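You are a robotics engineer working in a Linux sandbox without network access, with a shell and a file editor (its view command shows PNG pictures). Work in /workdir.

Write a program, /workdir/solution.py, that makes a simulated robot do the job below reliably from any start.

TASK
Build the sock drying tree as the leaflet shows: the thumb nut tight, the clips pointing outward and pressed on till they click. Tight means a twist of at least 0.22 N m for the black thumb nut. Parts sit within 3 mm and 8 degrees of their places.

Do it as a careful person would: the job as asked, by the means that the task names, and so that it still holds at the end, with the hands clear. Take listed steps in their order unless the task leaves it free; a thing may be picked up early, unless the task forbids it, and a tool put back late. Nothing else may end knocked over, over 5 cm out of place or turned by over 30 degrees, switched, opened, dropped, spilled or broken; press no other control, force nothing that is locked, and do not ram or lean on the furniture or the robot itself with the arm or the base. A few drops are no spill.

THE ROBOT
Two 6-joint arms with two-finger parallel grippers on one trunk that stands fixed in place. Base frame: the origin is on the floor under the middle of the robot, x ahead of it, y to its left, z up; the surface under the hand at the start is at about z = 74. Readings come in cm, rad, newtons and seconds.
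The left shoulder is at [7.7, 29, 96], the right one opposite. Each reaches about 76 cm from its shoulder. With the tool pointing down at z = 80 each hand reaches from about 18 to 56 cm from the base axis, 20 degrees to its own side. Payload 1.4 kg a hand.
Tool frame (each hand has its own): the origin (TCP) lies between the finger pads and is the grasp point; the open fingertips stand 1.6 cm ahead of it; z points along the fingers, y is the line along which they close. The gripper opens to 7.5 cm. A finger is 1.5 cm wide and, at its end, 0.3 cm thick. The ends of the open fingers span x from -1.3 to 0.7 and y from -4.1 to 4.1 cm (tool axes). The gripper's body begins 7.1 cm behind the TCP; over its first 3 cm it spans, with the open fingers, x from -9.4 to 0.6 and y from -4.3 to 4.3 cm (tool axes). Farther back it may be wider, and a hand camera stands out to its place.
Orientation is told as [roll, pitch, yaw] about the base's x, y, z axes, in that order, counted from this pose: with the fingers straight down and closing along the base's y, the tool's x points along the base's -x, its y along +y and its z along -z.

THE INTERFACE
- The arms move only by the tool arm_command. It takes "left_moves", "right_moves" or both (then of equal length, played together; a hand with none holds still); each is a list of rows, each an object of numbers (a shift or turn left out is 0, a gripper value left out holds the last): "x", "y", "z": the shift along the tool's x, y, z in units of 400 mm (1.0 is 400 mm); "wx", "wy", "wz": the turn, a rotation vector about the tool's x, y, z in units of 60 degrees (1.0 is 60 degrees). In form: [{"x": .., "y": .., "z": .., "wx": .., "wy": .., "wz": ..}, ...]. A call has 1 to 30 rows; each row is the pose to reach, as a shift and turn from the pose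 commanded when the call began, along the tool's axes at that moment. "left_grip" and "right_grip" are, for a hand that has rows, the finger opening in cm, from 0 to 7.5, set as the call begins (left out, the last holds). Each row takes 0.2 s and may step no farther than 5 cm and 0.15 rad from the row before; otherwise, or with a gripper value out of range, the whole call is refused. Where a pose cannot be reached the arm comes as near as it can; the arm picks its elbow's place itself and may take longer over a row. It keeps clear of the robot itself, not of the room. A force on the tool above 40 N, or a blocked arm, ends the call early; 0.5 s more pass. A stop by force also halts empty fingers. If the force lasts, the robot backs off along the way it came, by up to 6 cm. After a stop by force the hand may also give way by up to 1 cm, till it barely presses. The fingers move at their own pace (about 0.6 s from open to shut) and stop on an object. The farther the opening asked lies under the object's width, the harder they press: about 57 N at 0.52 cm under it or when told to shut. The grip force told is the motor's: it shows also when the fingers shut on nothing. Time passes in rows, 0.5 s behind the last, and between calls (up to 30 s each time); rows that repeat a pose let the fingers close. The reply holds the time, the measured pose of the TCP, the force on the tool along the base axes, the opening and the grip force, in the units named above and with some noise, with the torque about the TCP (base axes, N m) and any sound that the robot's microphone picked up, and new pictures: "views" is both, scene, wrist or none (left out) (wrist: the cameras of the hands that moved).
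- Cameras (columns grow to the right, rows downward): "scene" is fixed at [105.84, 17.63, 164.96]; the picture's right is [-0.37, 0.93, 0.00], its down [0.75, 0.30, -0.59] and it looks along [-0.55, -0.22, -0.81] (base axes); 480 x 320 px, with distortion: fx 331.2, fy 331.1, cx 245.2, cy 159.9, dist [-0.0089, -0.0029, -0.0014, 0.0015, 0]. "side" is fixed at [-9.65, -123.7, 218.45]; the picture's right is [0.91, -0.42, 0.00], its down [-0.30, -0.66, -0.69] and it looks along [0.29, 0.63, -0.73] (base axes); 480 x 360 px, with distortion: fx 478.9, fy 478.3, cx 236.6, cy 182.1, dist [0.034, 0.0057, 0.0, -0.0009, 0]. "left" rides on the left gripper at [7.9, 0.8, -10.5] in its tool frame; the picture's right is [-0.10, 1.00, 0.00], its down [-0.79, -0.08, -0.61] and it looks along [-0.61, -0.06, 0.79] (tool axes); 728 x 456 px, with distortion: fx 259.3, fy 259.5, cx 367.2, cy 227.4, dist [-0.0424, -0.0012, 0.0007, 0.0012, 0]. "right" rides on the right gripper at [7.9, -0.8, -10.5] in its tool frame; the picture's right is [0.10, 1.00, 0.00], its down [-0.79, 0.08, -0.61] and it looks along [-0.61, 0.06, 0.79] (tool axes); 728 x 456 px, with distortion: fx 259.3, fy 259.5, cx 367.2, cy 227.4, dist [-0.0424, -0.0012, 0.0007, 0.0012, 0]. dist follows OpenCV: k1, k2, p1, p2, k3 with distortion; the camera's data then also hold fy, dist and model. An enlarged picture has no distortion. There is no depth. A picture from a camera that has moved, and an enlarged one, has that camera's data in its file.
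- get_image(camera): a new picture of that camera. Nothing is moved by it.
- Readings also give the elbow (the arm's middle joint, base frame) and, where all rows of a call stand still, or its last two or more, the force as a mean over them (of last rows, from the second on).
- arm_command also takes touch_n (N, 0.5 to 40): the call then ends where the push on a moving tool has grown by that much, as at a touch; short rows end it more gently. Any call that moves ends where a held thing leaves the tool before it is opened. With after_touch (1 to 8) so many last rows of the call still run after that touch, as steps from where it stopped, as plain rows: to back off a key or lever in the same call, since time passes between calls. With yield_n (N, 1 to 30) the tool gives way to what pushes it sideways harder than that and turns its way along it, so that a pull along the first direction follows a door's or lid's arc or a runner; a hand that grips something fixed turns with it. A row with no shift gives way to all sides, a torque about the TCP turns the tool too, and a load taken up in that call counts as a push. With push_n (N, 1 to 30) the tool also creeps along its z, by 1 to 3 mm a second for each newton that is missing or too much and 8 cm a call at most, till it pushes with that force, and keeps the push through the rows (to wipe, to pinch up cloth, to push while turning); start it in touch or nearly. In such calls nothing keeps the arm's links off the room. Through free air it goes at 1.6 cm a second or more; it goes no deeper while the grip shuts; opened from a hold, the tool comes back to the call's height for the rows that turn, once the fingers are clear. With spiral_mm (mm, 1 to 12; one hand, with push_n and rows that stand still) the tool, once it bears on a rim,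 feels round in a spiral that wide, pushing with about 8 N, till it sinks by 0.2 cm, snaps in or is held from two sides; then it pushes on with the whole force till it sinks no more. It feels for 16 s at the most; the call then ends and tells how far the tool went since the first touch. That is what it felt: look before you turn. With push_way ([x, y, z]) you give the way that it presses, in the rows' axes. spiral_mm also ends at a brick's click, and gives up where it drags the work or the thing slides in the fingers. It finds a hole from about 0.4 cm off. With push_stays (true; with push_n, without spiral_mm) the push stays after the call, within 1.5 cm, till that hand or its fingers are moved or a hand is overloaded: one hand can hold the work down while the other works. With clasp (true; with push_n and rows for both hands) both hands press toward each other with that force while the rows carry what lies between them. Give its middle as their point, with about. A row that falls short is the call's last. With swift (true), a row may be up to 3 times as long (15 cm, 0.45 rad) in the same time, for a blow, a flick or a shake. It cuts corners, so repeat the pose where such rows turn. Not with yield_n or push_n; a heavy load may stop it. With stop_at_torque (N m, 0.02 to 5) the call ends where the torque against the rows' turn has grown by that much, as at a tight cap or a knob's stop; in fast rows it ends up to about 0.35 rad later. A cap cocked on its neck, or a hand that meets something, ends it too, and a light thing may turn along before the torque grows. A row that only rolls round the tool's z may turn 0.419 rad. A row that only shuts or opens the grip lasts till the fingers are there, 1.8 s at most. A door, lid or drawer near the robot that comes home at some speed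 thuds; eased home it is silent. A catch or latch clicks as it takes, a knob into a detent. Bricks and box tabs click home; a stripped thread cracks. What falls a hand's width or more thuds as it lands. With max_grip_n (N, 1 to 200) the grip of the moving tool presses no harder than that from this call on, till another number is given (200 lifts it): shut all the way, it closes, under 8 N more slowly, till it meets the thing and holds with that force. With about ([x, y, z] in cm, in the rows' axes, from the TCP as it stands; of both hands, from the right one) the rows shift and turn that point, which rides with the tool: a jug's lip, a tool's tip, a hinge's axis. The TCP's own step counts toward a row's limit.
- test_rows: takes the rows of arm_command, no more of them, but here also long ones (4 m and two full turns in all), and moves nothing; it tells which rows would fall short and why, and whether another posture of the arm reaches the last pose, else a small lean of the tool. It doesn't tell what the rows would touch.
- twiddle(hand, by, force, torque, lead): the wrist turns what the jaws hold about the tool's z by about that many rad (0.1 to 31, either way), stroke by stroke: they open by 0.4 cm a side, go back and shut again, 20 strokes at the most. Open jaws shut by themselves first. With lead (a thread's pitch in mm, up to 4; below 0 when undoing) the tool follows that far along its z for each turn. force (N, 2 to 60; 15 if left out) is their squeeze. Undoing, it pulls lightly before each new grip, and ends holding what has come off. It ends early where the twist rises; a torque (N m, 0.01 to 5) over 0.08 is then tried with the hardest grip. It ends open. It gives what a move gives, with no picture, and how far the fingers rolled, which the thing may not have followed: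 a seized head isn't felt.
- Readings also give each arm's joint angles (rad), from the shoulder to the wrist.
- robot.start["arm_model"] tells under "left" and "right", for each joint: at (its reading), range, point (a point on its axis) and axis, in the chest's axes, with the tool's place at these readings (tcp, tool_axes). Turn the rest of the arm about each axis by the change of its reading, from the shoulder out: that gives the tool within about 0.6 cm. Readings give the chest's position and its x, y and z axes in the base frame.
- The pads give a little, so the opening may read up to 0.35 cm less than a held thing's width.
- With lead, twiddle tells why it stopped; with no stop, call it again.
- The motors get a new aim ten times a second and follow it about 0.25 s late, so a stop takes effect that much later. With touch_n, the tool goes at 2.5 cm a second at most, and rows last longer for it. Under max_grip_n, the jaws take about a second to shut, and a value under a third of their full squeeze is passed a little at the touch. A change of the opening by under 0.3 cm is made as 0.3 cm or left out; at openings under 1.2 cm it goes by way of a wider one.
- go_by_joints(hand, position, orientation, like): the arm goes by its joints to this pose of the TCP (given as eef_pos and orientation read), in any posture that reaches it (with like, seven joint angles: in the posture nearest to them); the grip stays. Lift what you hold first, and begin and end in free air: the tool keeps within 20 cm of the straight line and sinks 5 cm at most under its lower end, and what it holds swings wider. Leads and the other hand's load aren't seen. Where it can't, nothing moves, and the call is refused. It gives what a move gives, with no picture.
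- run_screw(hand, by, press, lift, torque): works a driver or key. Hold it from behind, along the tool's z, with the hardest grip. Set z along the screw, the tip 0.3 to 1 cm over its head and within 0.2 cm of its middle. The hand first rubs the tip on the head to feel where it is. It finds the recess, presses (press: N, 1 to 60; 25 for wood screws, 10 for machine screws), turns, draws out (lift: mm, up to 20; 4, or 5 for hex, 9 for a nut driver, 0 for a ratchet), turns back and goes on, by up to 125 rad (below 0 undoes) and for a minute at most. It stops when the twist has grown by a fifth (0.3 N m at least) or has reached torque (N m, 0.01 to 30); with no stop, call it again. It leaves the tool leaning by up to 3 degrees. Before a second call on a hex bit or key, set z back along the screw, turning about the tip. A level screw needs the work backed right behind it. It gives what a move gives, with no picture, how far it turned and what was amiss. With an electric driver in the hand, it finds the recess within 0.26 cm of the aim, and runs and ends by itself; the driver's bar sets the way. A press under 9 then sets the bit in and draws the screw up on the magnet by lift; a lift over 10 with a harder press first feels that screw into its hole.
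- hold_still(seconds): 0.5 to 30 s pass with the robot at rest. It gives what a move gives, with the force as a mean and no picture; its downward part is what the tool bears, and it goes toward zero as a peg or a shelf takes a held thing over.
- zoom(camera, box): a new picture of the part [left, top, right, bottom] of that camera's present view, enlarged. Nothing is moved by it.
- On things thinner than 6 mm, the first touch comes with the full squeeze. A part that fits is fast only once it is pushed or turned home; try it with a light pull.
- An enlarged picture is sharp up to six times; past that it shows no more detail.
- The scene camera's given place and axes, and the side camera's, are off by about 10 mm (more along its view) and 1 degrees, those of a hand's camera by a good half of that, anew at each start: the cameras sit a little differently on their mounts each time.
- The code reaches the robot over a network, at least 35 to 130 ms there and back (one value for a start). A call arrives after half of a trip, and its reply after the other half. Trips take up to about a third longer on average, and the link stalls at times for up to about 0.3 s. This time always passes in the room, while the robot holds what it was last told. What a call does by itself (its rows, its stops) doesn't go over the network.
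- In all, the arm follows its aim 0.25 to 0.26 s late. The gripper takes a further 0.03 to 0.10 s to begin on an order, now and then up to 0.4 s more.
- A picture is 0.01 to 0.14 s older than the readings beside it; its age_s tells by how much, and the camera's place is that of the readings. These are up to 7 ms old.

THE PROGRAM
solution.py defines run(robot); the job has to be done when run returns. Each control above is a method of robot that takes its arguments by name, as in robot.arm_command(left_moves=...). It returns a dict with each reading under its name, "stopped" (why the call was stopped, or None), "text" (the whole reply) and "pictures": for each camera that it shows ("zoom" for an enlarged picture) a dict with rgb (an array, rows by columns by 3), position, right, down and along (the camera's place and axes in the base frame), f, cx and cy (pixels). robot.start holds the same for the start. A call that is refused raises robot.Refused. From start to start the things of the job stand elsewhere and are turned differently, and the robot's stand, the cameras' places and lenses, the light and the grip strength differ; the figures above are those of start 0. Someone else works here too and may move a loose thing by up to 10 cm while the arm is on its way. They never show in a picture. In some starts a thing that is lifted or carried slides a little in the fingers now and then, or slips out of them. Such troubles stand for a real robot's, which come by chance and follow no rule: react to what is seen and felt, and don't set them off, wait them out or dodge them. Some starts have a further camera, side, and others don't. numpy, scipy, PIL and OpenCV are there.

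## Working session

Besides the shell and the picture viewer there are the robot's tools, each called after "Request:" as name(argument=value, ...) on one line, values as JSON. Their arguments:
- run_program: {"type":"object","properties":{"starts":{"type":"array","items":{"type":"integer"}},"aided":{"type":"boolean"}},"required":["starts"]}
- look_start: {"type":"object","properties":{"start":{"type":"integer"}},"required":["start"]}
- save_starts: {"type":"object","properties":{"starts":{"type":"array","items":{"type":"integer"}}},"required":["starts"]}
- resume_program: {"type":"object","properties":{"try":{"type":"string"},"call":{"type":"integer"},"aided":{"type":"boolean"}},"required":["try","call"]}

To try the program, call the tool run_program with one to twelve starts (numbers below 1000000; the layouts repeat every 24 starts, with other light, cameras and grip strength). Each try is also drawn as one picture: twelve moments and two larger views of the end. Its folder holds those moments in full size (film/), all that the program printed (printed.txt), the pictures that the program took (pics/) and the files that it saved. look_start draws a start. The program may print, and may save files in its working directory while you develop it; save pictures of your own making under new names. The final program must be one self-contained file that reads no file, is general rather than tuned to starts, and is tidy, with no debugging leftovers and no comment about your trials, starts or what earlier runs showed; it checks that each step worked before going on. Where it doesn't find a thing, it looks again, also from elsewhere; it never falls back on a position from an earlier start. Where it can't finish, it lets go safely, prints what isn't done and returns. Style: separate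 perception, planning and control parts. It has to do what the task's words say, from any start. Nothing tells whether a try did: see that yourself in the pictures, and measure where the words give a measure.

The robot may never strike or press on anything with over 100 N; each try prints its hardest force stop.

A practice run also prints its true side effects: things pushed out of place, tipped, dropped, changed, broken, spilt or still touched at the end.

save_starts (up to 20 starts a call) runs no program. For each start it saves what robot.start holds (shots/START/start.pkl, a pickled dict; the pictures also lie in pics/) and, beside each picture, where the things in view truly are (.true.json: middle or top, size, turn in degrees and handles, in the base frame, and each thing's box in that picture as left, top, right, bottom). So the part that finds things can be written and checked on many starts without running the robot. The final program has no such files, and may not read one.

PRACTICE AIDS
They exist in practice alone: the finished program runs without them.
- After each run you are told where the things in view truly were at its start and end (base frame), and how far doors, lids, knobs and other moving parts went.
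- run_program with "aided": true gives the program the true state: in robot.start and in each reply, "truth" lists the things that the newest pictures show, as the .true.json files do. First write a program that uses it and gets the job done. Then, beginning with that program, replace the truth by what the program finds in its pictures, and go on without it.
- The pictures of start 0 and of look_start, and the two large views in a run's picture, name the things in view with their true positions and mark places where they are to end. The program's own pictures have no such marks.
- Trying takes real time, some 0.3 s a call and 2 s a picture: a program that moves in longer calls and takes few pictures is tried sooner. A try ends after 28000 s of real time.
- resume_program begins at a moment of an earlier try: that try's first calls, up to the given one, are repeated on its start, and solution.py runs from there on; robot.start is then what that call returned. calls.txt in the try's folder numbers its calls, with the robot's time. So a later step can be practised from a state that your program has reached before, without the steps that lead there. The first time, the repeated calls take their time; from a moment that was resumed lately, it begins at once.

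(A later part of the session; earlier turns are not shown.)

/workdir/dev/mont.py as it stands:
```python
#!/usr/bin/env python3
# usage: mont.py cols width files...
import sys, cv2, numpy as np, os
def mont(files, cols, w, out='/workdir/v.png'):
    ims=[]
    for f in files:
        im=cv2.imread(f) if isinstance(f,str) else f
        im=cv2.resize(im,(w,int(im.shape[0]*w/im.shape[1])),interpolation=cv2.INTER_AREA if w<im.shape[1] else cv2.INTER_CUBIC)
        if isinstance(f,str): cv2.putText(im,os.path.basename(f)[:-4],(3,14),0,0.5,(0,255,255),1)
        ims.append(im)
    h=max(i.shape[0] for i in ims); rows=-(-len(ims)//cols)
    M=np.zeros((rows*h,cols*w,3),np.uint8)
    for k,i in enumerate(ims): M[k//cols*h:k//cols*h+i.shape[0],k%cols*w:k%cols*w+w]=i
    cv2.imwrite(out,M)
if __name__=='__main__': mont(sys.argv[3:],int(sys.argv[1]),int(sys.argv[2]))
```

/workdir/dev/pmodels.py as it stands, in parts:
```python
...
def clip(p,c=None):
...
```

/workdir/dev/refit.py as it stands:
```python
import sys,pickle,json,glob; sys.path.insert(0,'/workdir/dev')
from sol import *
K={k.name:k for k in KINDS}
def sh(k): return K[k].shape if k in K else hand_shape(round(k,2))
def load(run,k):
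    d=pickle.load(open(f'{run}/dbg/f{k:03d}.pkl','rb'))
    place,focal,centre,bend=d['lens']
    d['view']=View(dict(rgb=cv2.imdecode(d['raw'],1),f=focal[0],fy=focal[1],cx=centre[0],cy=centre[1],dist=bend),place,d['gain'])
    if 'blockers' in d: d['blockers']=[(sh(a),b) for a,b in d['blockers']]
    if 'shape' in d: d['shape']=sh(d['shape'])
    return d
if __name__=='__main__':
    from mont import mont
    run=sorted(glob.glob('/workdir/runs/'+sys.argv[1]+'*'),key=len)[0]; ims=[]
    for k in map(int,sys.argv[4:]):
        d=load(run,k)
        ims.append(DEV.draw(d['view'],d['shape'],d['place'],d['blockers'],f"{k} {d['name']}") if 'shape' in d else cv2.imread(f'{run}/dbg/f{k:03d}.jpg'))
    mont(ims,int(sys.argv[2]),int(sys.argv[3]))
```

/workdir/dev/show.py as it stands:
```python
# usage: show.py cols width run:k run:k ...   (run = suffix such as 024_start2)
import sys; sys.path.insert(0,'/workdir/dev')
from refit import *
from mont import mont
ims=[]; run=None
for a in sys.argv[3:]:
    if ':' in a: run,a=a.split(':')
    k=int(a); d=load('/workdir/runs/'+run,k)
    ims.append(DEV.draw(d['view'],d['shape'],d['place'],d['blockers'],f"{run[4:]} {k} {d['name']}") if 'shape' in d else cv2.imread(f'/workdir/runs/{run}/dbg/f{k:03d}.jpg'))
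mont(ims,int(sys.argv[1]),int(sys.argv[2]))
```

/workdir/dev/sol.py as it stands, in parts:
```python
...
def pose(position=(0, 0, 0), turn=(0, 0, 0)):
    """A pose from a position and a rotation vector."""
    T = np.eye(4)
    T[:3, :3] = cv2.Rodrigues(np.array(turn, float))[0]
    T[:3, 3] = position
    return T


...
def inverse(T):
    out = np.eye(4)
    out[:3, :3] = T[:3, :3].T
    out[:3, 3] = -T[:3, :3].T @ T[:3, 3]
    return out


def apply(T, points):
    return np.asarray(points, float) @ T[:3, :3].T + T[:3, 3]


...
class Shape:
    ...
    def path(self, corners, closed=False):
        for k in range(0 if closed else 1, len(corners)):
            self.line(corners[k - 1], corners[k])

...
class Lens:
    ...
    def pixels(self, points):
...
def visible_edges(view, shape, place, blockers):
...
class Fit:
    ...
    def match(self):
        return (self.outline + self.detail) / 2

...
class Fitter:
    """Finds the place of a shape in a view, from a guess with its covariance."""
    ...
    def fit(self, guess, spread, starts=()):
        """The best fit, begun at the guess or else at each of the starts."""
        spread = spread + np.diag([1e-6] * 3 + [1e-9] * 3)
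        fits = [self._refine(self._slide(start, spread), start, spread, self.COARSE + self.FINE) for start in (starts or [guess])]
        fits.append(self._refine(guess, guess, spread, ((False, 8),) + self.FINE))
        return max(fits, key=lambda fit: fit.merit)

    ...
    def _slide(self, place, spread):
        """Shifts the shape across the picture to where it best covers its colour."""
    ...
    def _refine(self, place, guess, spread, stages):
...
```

```bash
cd /workdir && grep -A16 "TROUBLE the clip doesn't go all" runs/032_start116/dbg/log.txt | cut -c1-165; grep -n "## grasp clip\|## mount clip" runs/032_start116/dbg/log.txt | cut -c1-150; python3 dev/show.py 2 728 032_start116:314 315 032_start99:373 374
```

```text
 814 ## TROUBLE the clip doesn't go all the way down ['build', 'advance', 'mount', 'lower_home']
 814 ## checkpoint 814 sim 1485 real 3384
 815 move r [25.    1.08 92.14] miss [ 0.3  8.8 -3.3  3.4 -2.3 -0.8] F [ 0.9 -1.  -1.4] T [-0.02  0.01  0.03] w 1.19
 815 ## put down clip [ 51.  -30.   74.6] 0.0
 816 move r [ 50.34 -29.8   79.58] miss [  6.    3.  -19.5   9.1  -5.2   6.1] F [-1.7 -0.1 -0.8] T [-0.01  0.01  0.02] w 1.19
 817 glance 316 ['clip']
 818 fit 317 held clip OK seen 16.6 out 0.99 det 1.00 col 0.72 at [ 49.25 -29.77  77.79] yaw 0.1 tilt 0.7 d [0.03 0.23 0.23] [-0.06  0.58 -0.19]
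 819 move r [ 49.93 -29.88  76.55] miss [ 2.9 -1.3  4.9 -2.9 -0.5  0.6] F [-3.6 -0.5 -0.6] T [-0.01 -0.01 -0.05] w 1.19
 820 ease r [ 50.18 -29.89  75.86] miss [ 2.7 -1.3 -1.5 -4.5 -0.4  0.3] F [-0.1  0.2  0.6] T [0.03 0.01 0.04] w 1.19
 822 move r [ 50.14 -29.72  79.02] miss [  2.6  18.1 -14.2   7.   -0.3   1.6] F [-0.9 -0.2 -0.4] T [ 0.01 -0.01  0.02] w 2.7
 823 fit 318 clip OK seen 28.2 out 0.99 det 0.99 col 0.97 at [ 49.03 -29.75  73.97] yaw 1.1 tilt 0.1 d [-0.58  1.44 -0.28] [0.   0.07 0.94]
 823 ## checkpoint 823 sim 1503 real 3409
 823 ## grasp clip right [ 51.16 -29.71  74.6 ] cost 1.243 pitch 15.0 skew 0.0
 824 move r [ 49.85 -29.82  79.15] miss [-1.8  8.9 -3.5  1.  -1.1  0.1] F [ 3.5  0.  -0.4] T [ 0.04 -0.01  0.03] w 2.99
 825 glance 319 ['clip', 'clip']
 826 fit 320 clip OK seen 27.9 out 1.00 det 1.00 col 0.92 at [ 49.07 -29.69  73.99] yaw 1.1 tilt 0.0 d [ 0.19  0.54 -0.11] [0.02 0.01 0.01]
 827 move r [ 50.12 -29.82  77.04] miss [-2.5 -2.5 -8.   6.6 -0.8 -0.5] F [0.3 0.  0.4] T [0.03 0.02 0.  ] w 2.99
119:  98 ## grasp clip right [ 36.16 -15.13  74.61] cost 0.996 pitch 5.0 skew 0.0
128: 102 ## grasp clip right [ 38.89 -19.48  74.6 ] cost 0.852 pitch 5.0 skew 0.0
1079: 748 ## grasp clip right [ 34.15 -43.56  74.6 ] cost 1.157 pitch 0.0 skew 0.0
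1094: 759 ## mount clip right [25.93  0.49 87.3 ] 159.166
1189: 823 ## grasp clip right [ 51.16 -29.71  74.6 ] cost 1.243 pitch 15.0 skew 0.0
1203: 833 ## mount clip right [45.31 -7.12 86.95] -21.902
1259: 869 ## grasp clip right [ 42.12 -39.03  74.6 ] cost 1.131 pitch 0.0 skew 0.0
1269: 877 ## mount clip right [25.88  0.68 87.38] 158.149
1308: 903 ## grasp clip right [ 39.24 -31.69  74.6 ] cost 1.276 pitch 15.0 skew 0.0
1320: 912 ## mount clip right [34.19  7.05 87.46] 98.846
1376: 948 ## grasp clip right [ 37.24 -24.2   74.59] cost 1.759 pitch 0.0 skew 0.0
1388: 958 ## mount clip right [ 37.26 -13.64  87.4 ] -81.875
1425: 983 ## grasp clip right [ 51.29 -20.69  74.61] cost 1.953 pitch 5.0 skew 0.0
1436: 992 ## mount clip right [27.72 -9.7  87.36] -139.92
1487:1026 ## grasp clip right [ 74.26 -33.54  74.6 ] cost 16.516 pitch 50.0 skew 40.0
1508:1043 ## grasp clip right [ 54.03 -32.99  74.6 ] cost 2.525 pitch 20.0 skew 0.0
1520:1053 ## mount clip right [43.85  3.4  87.35] 38.433
```

View /workdir/v.png

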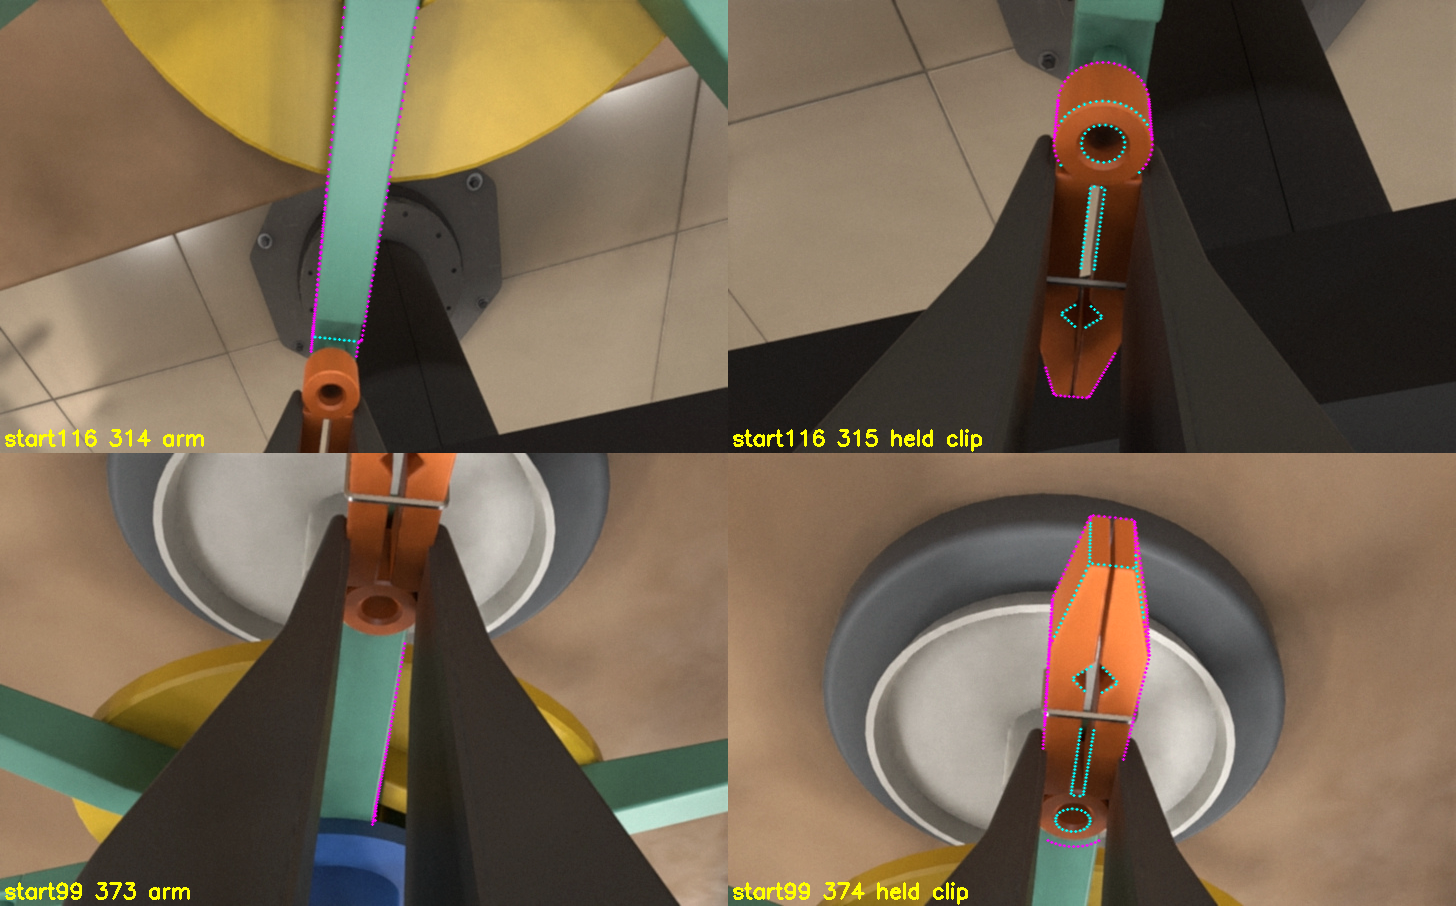

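```bash
cd /workdir && sed -n '1088,1150p' runs/032_start116/dbg/log.txt | grep -v "settle\|move r" | cut -c1-150
```

```text
 756 ease r [ 33.16 -43.4   75.84] miss [ 0.2  1.9 -1.8  2.3 -1.9 -1.8] F [-0.3  0.3  0. ] T [0.01 0.   0.03] w 3.02
 757 ## gripped 1.19 of 1.25
 759 fit 285 held clip OK seen 16.6 out 0.99 det 1.00 col 0.98 at [ 32.11 -43.09  77.37] yaw -12.3 tilt 0.2 d [ 0.01 -0.21  0.25] [-0.16 -0.38  0.12]
 759 ## mount clip right [25.93  0.49 87.3 ] 159.166
 761 fit 286 arm OK seen 28.3 out 0.99 det 0.90 col 0.98 at [33.87 -2.47 86.91] yaw 159.4 tilt 0.9 d [0.13 0.61 0.76] [0.89 0.33 0.22]
 762 fit 287 held clip OK seen 16.6 out 0.99 det 0.99 col 1.00 at [26.29  0.33 90.69] yaw 159.0 tilt 0.2 d [ 0.19 -0.26  0.37] [-0.14 -0.16 -0.04]
 765 ease r [24.98  0.86 90.64] miss [-2.8  1.   0.  -3.   0.1  1.1] F [1.3 0.1 0.1] T [0.   0.03 0.  ] w 1.19
 766 ease r [24.89  0.82 90.65] miss [-2.  -2.   3.7 -3.7  2.1 -0.1] F [0.5 0.2 0.6] T [ 0.02 -0.01  0.03] w 1.19
 767 fit 288 arm OK seen 23.0 out 1.00 det 0.97 col 0.99 at [33.87 -2.53 86.93] yaw 159.3 tilt 1.3 d [ 0.13 -0.01  0.68] [ 0.45  0.33 -0.07]
 768 fit 289 held clip OK seen 16.6 out 0.99 det 0.98 col 1.00 at [25.95  0.4  88.78] yaw 159.1 tilt 0.9 d [ 0.16 -0.32  0.35] [-0.23 -0.13 -0.15]
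 768 ## offset [-0.04  0.04  1.25] [ 0.26  0.41 -0.19]
 769 ease r [24.83  0.74 89.9 ] miss [ 1.3 -9.3 -8.1 17.4 -1.1  3.8] F [-0.7 -0.8  3.2] T [-0.03 -0.02  0.  ] w 1.19
 770 fit 290 arm OK seen 17.5 out 0.93 det 0.90 col 0.88 at [33.84 -2.55 86.9 ] yaw 159.0 tilt 1.4 d [-0.15 -0.09  0.11] [ 0.14  0.13 -0.29]
 771 fit 291 held clip OK seen 16.6 out 0.99 det 0.98 col 1.00 at [25.93  0.31 88.08] yaw 159.1 tilt 1.1 d [ 0.67 -0.59  0.28] [-0.23 -0.17 -0.25]
 771 ## offset [-0.12  0.17  0.53] [-0.04  0.32 -0.05]
 771 ## stuck 0.942 -0.408 [-0.13  0.04  0.  ]
 773 ease r [24.77  0.88 90.8 ] miss [-1.3 -1.8  2.7 -0.9 -0.3 -3.9] F [-0.3 -0.1  0.6] T [0.   0.   0.04] w 1.19
 774 fit 292 arm OK seen 20.4 out 1.00 det 0.96 col 0.99 at [33.88 -2.51 86.93] yaw 159.1 tilt 1.6 d [0.25 0.31 0.33] [0.24 0.11 0.08]
 775 fit 293 held clip OK seen 16.6 out 0.99 det 0.99 col 1.00 at [25.79  0.46 88.94] yaw 159.2 tilt 1.3 d [ 0.14 -0.35  0.34] [-0.27 -0.14 -0.19]
 775 ## offset [0.15 0.08 1.37] [0.26 0.22 0.04]
 776 ease r [24.72  0.82 89.93] miss [  2.5 -11.3  -4.2  13.   -2.3   2.4] F [-0.4  0.6  3.5] T [-0.05  0.01 -0.01] w 1.19
 777 fit 294 arm OK seen 19.9 out 1.00 det 0.95 col 0.96 at [33.87 -2.54 86.92] yaw 158.9 tilt 1.7 d [ 0.04 -0.06  0.16] [ 0.3   0.01 -0.2 ]
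 778 fit 295 held clip OK seen 16.6 out 0.99 det 0.98 col 1.00 at [25.75  0.43 88.11] yaw 159.0 tilt 1.3 d [ 0.16 -0.34  0.37] [-0.29 -0.18 -0.21]
 778 ## offset [0.16 0.13 0.52] [0.16 0.3  0.11]
 778 ## stuck 0.942 -0.422 [-0.13  0.04  0.  ]
 780 ease r [24.77  0.9  90.82] miss [0.9 0.3 0.1 0.6 0.4 1.6] F [ 0.3 -0.2  0.1] T [-0.01 -0.01  0.02] w 1.19
 781 fit 296 arm OK seen 20.9 out 0.99 det 0.95 col 0.98 at [33.85 -2.52 86.93] yaw 158.9 tilt 1.8 d [-0.13  0.18  0.23] [ 0.2   0.11 -0.01]
 782 fit 297 held clip OK seen 16.6 out 0.99 det 0.98 col 1.00 at [25.85  0.5  88.98] yaw 158.9 tilt 1.6 d [ 0.13 -0.36  0.36] [-0.27 -0.16 -0.22]
 782 ## offset [0.11 0.04 1.37] [ 0.04  0.14 -0.06]
 783 ease r [24.73  0.83 89.92] miss [  1.4 -11.5  -2.4  11.1  -1.    0.5] F [-0.1 -1.2  3. ] T [-0.02 -0.02  0.01] w 1.19
 784 fit 298 arm OK seen 16.6 out 0.99 det 0.95 col 0.94 at [33.87 -2.6  86.9 ] yaw 158.6 tilt 1.7 d [ 0.09 -0.59 -0.14] [ 0.   -0.02 -0.29]
 785 fit 299 held clip OK seen 16.6 out 0.99 det 0.99 col 1.00 at [25.79  0.44 88.1 ] yaw 158.9 tilt 1.6 d [ 0.13 -0.37  0.37] [-0.29 -0.18 -0.23]
 785 ## offset [0.14 0.14 0.5 ] [-0.18  0.13  0.25]
 785 ## stuck 0.942 -0.438 [-0.13 -0.06  0.  ]
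 787 ease r [25.01  0.92 90.9 ] miss [-2.7  1.9 -4.6 -0.4 -1.1 -3.5] F [-0.3  0.1 -0.3] T [-0.01 -0.01 -0.01] w 1.19
 788 ease r [24.86  0.81 90.85] miss [-0.   0.3 -0.6  1.  -1.5  3.2] F [0.6 1.6 0.7] T [0.01 0.   0.02] w 1.19
 789 fit 300 arm OK seen 18.0 out 0.94 det 0.89 col 0.93 at [33.85 -2.5  86.94] yaw 158.9 tilt 1.9 d [-0.17  0.49  0.29] [0.14 0.13 0.18]
 790 fit 301 held clip OK seen 16.6 out 0.99 det 0.98 col 1.00 at [25.91  0.35 88.99] yaw 158.4 tilt 1.4 d [ 0.12 -0.37  0.38] [-0.31 -0.19 -0.24]
 790 ## offset [0.   0.17 1.37] [ 0.08  0.42 -0.45]
 791 ease r [24.66  0.8  89.94] miss [ 2.5 -9.8 -5.7 14.3  3.2  2.3] F [-0.7 -0.7  2.2] T [-0.06 -0.02 -0.02] w 1.19
 792 fit 302 arm OK seen 17.4 out 0.92 det 0.90 col 0.90 at [33.87 -2.56 86.91] yaw 158.6 tilt 1.8 d [ 0.12 -0.17 -0.  ] [ 0.02 -0.01 -0.23]
 793 fit 303 held clip OK seen 16.6 out 0.99 det 0.99 col 1.00 at [25.7   0.43 88.13] yaw 158.8 tilt 1.9 d [ 0.1  -0.37  0.38] [-0.32 -0.21 -0.25]
 793 ## offset [0.22 0.21 0.51] [-0.06 -0.11  0.2 ]
 793 ## stuck 0.942 -0.431 [-0.08  0.12  0.  ]
 795 ease r [24.84  0.96 91.04] miss [ 2.1 -5.7  1.   4.1 -3.   0.1] F [-1.  -0.8 -0.3] T [ 0.02 -0.03 -0.02] w 1.19
 796 ease r [24.81  1.05 90.94] miss [ 2.  -3.9  2.2 -0.6  1.2  0.1] F [-0.3 -0.7 -0.3] T [-0.01 -0.01  0.  ] w 1.19
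```

```bash
cd /workdir && cat > /tmp/t3.py <<'EOF'
import sys; sys.path.insert(0,'/workdir/dev')
from refit import *
from mont import mont
run='/workdir/runs/032_start116'; I=[]
for a,b in ((286,287),(288,289),(290,291),(314,315)):
    A,B=load(run,a),load(run,b); v=B['view']; u=v.pixels(apply(A['place'],[(8.3,0,.9)]))[0].astype(int)
    raw=(np.clip(v.rgb*1.5,0,1)*255).astype(np.uint8)[:,:,::-1]; x0,y0=u[0]-90,max(0,u[1]-90)
    im=cv2.resize(raw[y0:y0+180,x0:x0+180],None,fx=2,fy=2,interpolation=cv2.INTER_CUBIC); o=im.copy()
    for p in visible_edges(v,A['shape'],A['place'],[]).pixels: cv2.circle(o,tuple(((p-(x0,y0)+.5)*2).astype(int).tolist()),1,(255,0,255),-1)
    I.append(np.vstack([im,o]))
cv2.imwrite('/workdir/v.png',np.hstack(I))
EOF
python3 /tmp/t3.py
```

```text
(no output)
```

View /workdir/v.png

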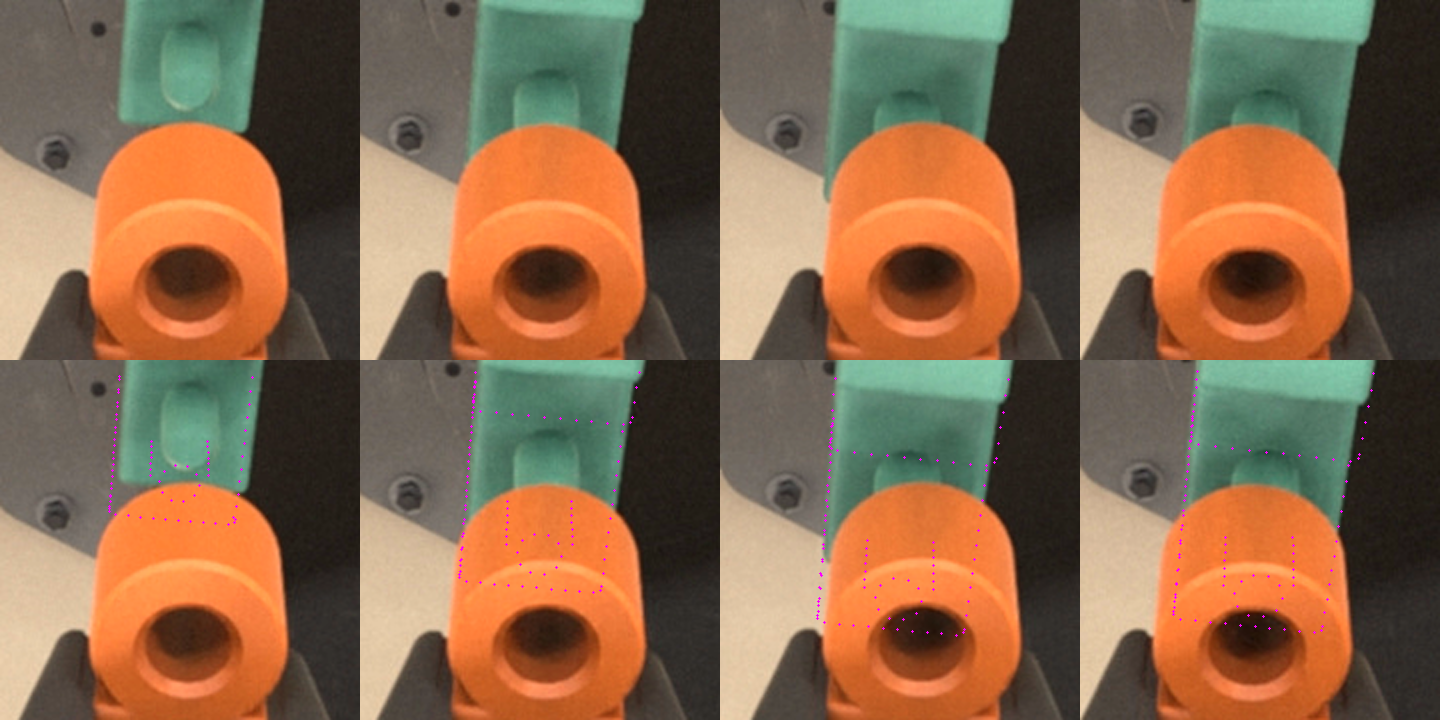

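```bash
cd /workdir && cat > dev/t_along.py <<'EOF'
import sys,re,time; sys.path.insert(0,'/workdir/dev')
from refit import *
out=[]
for run in sorted(glob.glob('/workdir/runs/032_*'))[int(sys.argv[1])::2]:
    on=False; first=False
    for l in open(run+'/dbg/log.txt'):
        if '## mount clip' in l: on=first=True
        m=re.match(r'\s*(\d+) fit (\d+) arm (OK|BAD)',l)
        if m and on:
            d=load(run,int(m[2])); f=Fitter(d['view'],d['shape'],d['blockers']); g=d['guess']; sp=d['spread']+np.diag([1e-6]*3+[1e-9]*3)
            t=time.process_time()
            F=[f.fit(g,sp)]+[f._refine(f._slide(s,sp),s,sp,f.COARSE+f.FINE) for s in [g@pose((a,0,0)) for a in(-.5,-.25,.25,.5)]]
            out.append((run,int(m[2]),first,[(x.merit,x.place,math.sqrt(1/max(1e-9,g[:3,0]@x.information[:3,:3]@g[:3,0]))) for x in F],g,time.process_time()-t)); first=False
pickle.dump(out,open(f'/tmp/along{sys.argv[1]}.pkl','wb'))
EOF
python3 dev/t_along.py 0 & python3 dev/t_along.py 1; wait; cat > /tmp/t4.py <<'EOF'
import sys; sys.path.insert(0,'/workdir/dev')
from refit import *
O=sum((pickle.load(open(f'/tmp/along{k}.pkl','rb')) for k in(0,1)),[]); print(len(O),np.mean([o[5] for o in O]))
for run,k,first,F,g,_ in O:
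    al=[(inverse(g)@p)[0,3] for _,p,_ in F]; b=int(np.argmax([m for m,_,_ in F]))
    if abs(al[b]-al[0])>.12: print(run[-8:],k,'first' if first else '     ','old %.2f (%.2f, sd %.2f) new %.2f (+%.3f, sd %.2f)'%(al[0],F[0][0],F[0][2],al[b],F[b][0]-F[0][0],F[b][2]))
EOF
python3 /tmp/t4.py | head -90
```

```text
375 0.20445493303466664
start103 288 first old -0.06 (2.87, sd 0.02) new -0.21 (+0.010, sd 0.02)
start103 302 first old -0.01 (2.82, sd 0.01) new -0.14 (+0.079, sd 0.01)
start103 304       old -0.03 (2.96, sd 0.23) new -0.51 (+0.043, sd 0.26)
start103 306       old -0.02 (2.91, sd 0.27) new 0.51 (+0.050, sd 0.19)
start103 308       old -0.02 (2.88, sd 0.16) new -0.27 (+0.019, sd 0.17)
start103 321       old -0.02 (2.90, sd 0.02) new 0.11 (+0.076, sd 0.03)
start103 323       old -0.07 (2.88, sd 0.03) new -0.19 (+0.073, sd 0.03)
start103 325       old -0.07 (2.80, sd 0.03) new -0.20 (+0.136, sd 0.03)
start103 335       old -0.02 (2.88, sd 0.17) new -0.47 (+0.125, sd 0.24)
start103 337       old -0.01 (2.97, sd 0.17) new 0.23 (+0.034, sd 0.20)
start103 339       old 0.00 (2.92, sd 0.15) new -0.22 (+0.016, sd 0.14)
start103 341       old 0.06 (2.77, sd 0.08) new 0.48 (+0.166, sd 0.25)
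start103 353 first old 0.00 (2.75, sd 0.02) new -0.51 (+0.017, sd 0.06)
start103 355       old -0.05 (2.95, sd 0.02) new -0.18 (+0.017, sd 0.03)
start103 357       old -0.03 (2.75, sd 0.02) new -0.48 (+0.190, sd 0.09)
start103 359       old -0.05 (2.86, sd 0.02) new -0.50 (+0.050, sd 0.07)
start106 285       old -0.09 (2.73, sd 0.02) new 0.52 (+0.035, sd 0.03)
start106 287       old 0.01 (2.64, sd 0.02) new 0.27 (+0.093, sd 0.03)
start106 291       old -0.12 (2.53, sd 0.02) new 0.22 (+0.036, sd 0.03)
start106 310 first old -0.03 (2.78, sd 0.01) new -0.16 (+0.101, sd 0.01)
start106 312       old -0.04 (2.87, sd 0.03) new -0.41 (+0.087, sd 0.04)
start106 314       old -0.00 (2.88, sd 0.19) new 0.23 (+0.053, sd 0.20)
start106 318       old -0.03 (2.86, sd 0.04) new -0.52 (+0.000, sd 0.03)
start106 339       old -0.01 (2.84, sd 0.16) new -0.51 (+0.158, sd 0.28)
start106 343       old 0.01 (2.90, sd 0.17) new 0.48 (+0.051, sd 0.17)
start106 345       old 0.03 (2.66, sd 0.02) new 0.48 (+0.103, sd 0.33)
start108 303 first old -0.01 (2.92, sd 0.02) new -0.24 (+0.024, sd 0.03)
start108 309       old -0.10 (2.96, sd 0.03) new 0.50 (+0.006, sd 0.77)
start108 323 first old -0.03 (2.66, sd 0.01) new -0.16 (+0.079, sd 0.01)
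start108 325       old -0.08 (2.92, sd 0.08) new 0.47 (+0.085, sd 0.22)
start108 327       old -0.05 (2.91, sd 0.12) new 0.47 (+0.076, sd 0.09)
start108 329       old -0.00 (2.89, sd 0.56) new -0.25 (+0.037, sd 0.06)
start108 336 first old -0.17 (2.98, sd 0.02) new -0.32 (+0.011, sd 0.02)
start108 357       old -0.00 (2.84, sd 0.30) new -0.51 (+0.092, sd 0.69)
start108 359       old -0.03 (2.95, sd 0.06) new 0.50 (+0.025, sd 0.09)
start108 361       old 0.01 (2.89, sd 0.06) new 0.52 (+0.075, sd 0.09)
start108 363       old -0.01 (2.93, sd 0.07) new 0.24 (+0.016, sd 0.36)
_start96 318 first old -0.05 (2.93, sd 0.02) new -0.24 (+0.047, sd 0.02)
_start96 320       old -0.01 (2.99, sd 0.03) new -0.18 (+0.000, sd 0.03)
_start96 322       old 0.02 (2.79, sd 0.02) new -0.18 (+0.113, sd 0.02)
_start96 324       old -0.00 (2.77, sd 0.02) new -0.25 (+0.011, sd 0.09)
_start96 333       old -0.04 (2.89, sd 0.02) new -0.35 (+0.031, sd 0.03)
_start96 335       old -0.06 (2.90, sd 0.02) new -0.21 (+0.022, sd 0.02)
_start96 337       old -0.03 (2.81, sd 0.02) new -0.18 (+0.004, sd 0.02)
_start96 374       old -0.11 (2.86, sd 0.03) new -0.24 (+0.122, sd 0.03)
_start96 378       old -0.06 (2.84, sd 0.03) new -0.51 (+0.004, sd 0.10)
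_start98 290       old -0.05 (2.93, sd 0.02) new 0.28 (+0.007, sd 0.04)
_start98 320       old -0.01 (2.93, sd 0.28) new 0.49 (+0.036, sd 0.26)
_start98 322       old -0.01 (2.91, sd 0.27) new -0.49 (+0.033, sd 0.31)
_start98 324       old -0.03 (2.48, sd 0.05) new -0.58 (+0.102, sd 0.07)
start102 294       old -0.04 (2.80, sd 0.02) new 0.28 (+0.003, sd 0.05)
start102 298       old -0.04 (2.87, sd 0.02) new 0.51 (+0.024, sd 0.65)
start102 300       old -0.02 (2.79, sd 0.02) new 0.21 (+0.007, sd 0.02)
start102 308       old -0.03 (2.96, sd 0.25) new -0.51 (+0.042, sd 0.30)
start102 312       old -0.03 (2.92, sd 0.34) new 0.46 (+0.004, sd 0.52)
start102 314       old 0.03 (2.96, sd 0.04) new 0.19 (+0.006, sd 0.04)
start102 322       old 0.01 (2.84, sd 0.14) new -0.51 (+0.102, sd 0.18)
start102 326       old -0.00 (2.98, sd 0.24) new -0.25 (+0.022, sd 0.25)
start102 328       old 0.03 (2.81, sd 0.03) new 0.47 (+0.067, sd 0.24)
start102 336       old -0.03 (2.92, sd 0.08) new -0.53 (+0.084, sd 0.08)
start102 338       old -0.01 (2.83, sd 0.49) new 0.50 (+0.120, sd 0.66)
start102 351       old 0.01 (2.98, sd 0.02) new -0.15 (+0.018, sd 0.02)
start102 355       old 0.05 (2.96, sd 0.02) new -0.15 (+0.001, sd 0.04)
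start105 332 first old 0.32 (2.81, sd 0.03) new 0.45 (+0.057, sd 0.02)
start105 336       old -0.01 (2.82, sd 0.06) new -0.21 (+0.070, sd 0.03)
start105 340       old -0.05 (2.88, sd 0.06) new -0.26 (+0.063, sd 0.03)
start105 346       old -0.09 (2.97, sd 0.03) new -0.21 (+0.027, sd 0.03)
start105 356       old 0.00 (2.96, sd 0.17) new -0.45 (+0.039, sd 0.28)
start105 362       old 0.00 (2.56, sd 0.04) new 0.22 (+0.022, sd 0.04)
start105 383       old -0.02 (2.89, sd 0.33) new -0.27 (+0.021, sd 0.27)
start105 385       old -0.02 (2.81, sd 0.54) new 0.50 (+0.082, sd 0.31)
start105 387       old -0.01 (2.83, sd 0.24) new 0.50 (+0.040, sd 0.30)
start105 389       old -0.03 (2.89, sd 0.23) new 0.47 (+0.060, sd 0.26)
start107 341       old -0.03 (2.86, sd 0.03) new -0.49 (+0.143, sd 0.41)
start107 343       old 0.00 (2.98, sd 0.16) new 0.24 (+0.017, sd 0.17)
start107 373 first old -0.03 (2.82, sd 0.01) new -0.16 (+0.079, sd 0.01)
start107 375       old -0.02 (2.83, sd 0.13) new -0.49 (+0.170, sd 0.43)
start107 379       old -0.01 (2.79, sd 0.14) new -0.48 (+0.062, sd 0.26)
start107 383       old 0.00 (2.95, sd 0.17) new -0.23 (+0.052, sd 0.23)
start107 385       old 0.02 (2.61, sd 0.05) new -0.21 (+0.235, sd 0.03)
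start116 286 first old 0.03 (2.87, sd 0.09) new -0.28 (+0.113, sd 0.02)
start116 288       old -0.02 (2.95, sd 0.07) new -0.35 (+0.036, sd 0.02)
start116 290       old 0.01 (2.68, sd 0.03) new -0.43 (+0.186, sd 0.02)
start116 292       old -0.02 (2.95, sd 0.07) new -0.34 (+0.024, sd 0.02)
start116 296       old 0.02 (2.93, sd 0.06) new 0.52 (+0.011, sd 0.04)
start116 298       old -0.03 (2.88, sd 0.07) new -0.50 (+0.013, sd 0.02)
start116 300       old 0.04 (2.76, sd 0.06) new -0.51 (+0.132, sd 0.07)
start116 302       old -0.03 (2.71, sd 0.03) new -0.48 (+0.202, sd 0.02)
start116 304       old -0.04 (2.90, sd 0.08) new -0.52 (+0.089, sd 0.02)Exception ignored on flushing sys.stdout:
BrokenPipeError: [Errno 32] Broken pipe
```

```bash
cd /workdir && cat > /tmp/t5.py <<'EOF'
import sys; sys.path.insert(0,'/workdir/dev')
from refit import *
O=sum((pickle.load(open(f'/tmp/along{k}.pkl','rb')) for k in(0,1)),[]); I=[]; S=[]
for run,k,first,F,g,_ in O:
    if not first: continue
    al=[(inverse(g)@p)[0,3] for _,p,_ in F]; b=int(np.argmax([m for m,_,_ in F])); A=load(run,k); v=A['view']
    hub=load(run,k-1)['name']; S.append((al[b],hub.startswith('hub'),apply(inverse(g),v.eye)[0]<8.5))
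    if abs(al[b]-al[0])>.12 and len(I)<12:
        u=v.pixels(apply(g,[(8.3,0,.9)]))[0].astype(int); raw=np.pad((np.clip(v.rgb*1.3,0,1)*255).astype(np.uint8)[:,:,::-1],((60,60),(60,60),(0,0)))
        o=cv2.resize(raw[u[1]:u[1]+120,u[0]:u[0]+120],None,fx=3,fy=3,interpolation=cv2.INTER_CUBIC)
        for pl,c in((F[0][1],(255,0,255)),(F[b][1],(0,255,255))):
            for p in visible_edges(v,A['shape'],pl,A['blockers']).pixels: cv2.circle(o,tuple(((p-u+60.5)*3).astype(int).tolist()),1,c,-1)
        cv2.putText(o,f'{run[-3:]} {k} {hub}',(3,15),0,.5,(255,255,255)); I.append(o)
I+=[I[0]*0]*(12-len(I)); cv2.imwrite('/workdir/v.png',np.vstack([np.hstack(I[k:k+4]) for k in(0,4,8)]))
S=np.array(S)
for h in(0,1):
  for i in(0,1): x=S[(S[:,1]==h)&(S[:,2]==i),0]; print('hub seen',h,'camera inside',i,np.sort(x).round(2))
EOF
python3 /tmp/t5.py
```

```text
hub seen 0 camera inside 0 []
hub seen 0 camera inside 1 [-0.4  -0.34 -0.34 -0.32 -0.29 -0.28 -0.28 -0.25 -0.24 -0.24 -0.18 -0.18 -0.17 -0.17 -0.16 -0.13 -0.1  -0.08 -0.08 -0.02 -0.01 -0.    0.01  0.01  0.02  0.05  0.05  0.45]
hub seen 1 camera inside 0 [-0.16 -0.16 -0.16 -0.14 -0.13 -0.13 -0.12 -0.05 -0.03 -0.03 -0.02 -0.02 -0.02 -0.02 -0.01 -0.01 -0.01 -0.01 -0.    0.01  0.01  0.04]
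hub seen 1 camera inside 1 [-0.51 -0.21 -0.03 -0.02 -0.02 -0.02 -0.02 -0.02 -0.02 -0.01 -0.01 -0.01 -0.01 -0.    0.    0.01  0.02]
```

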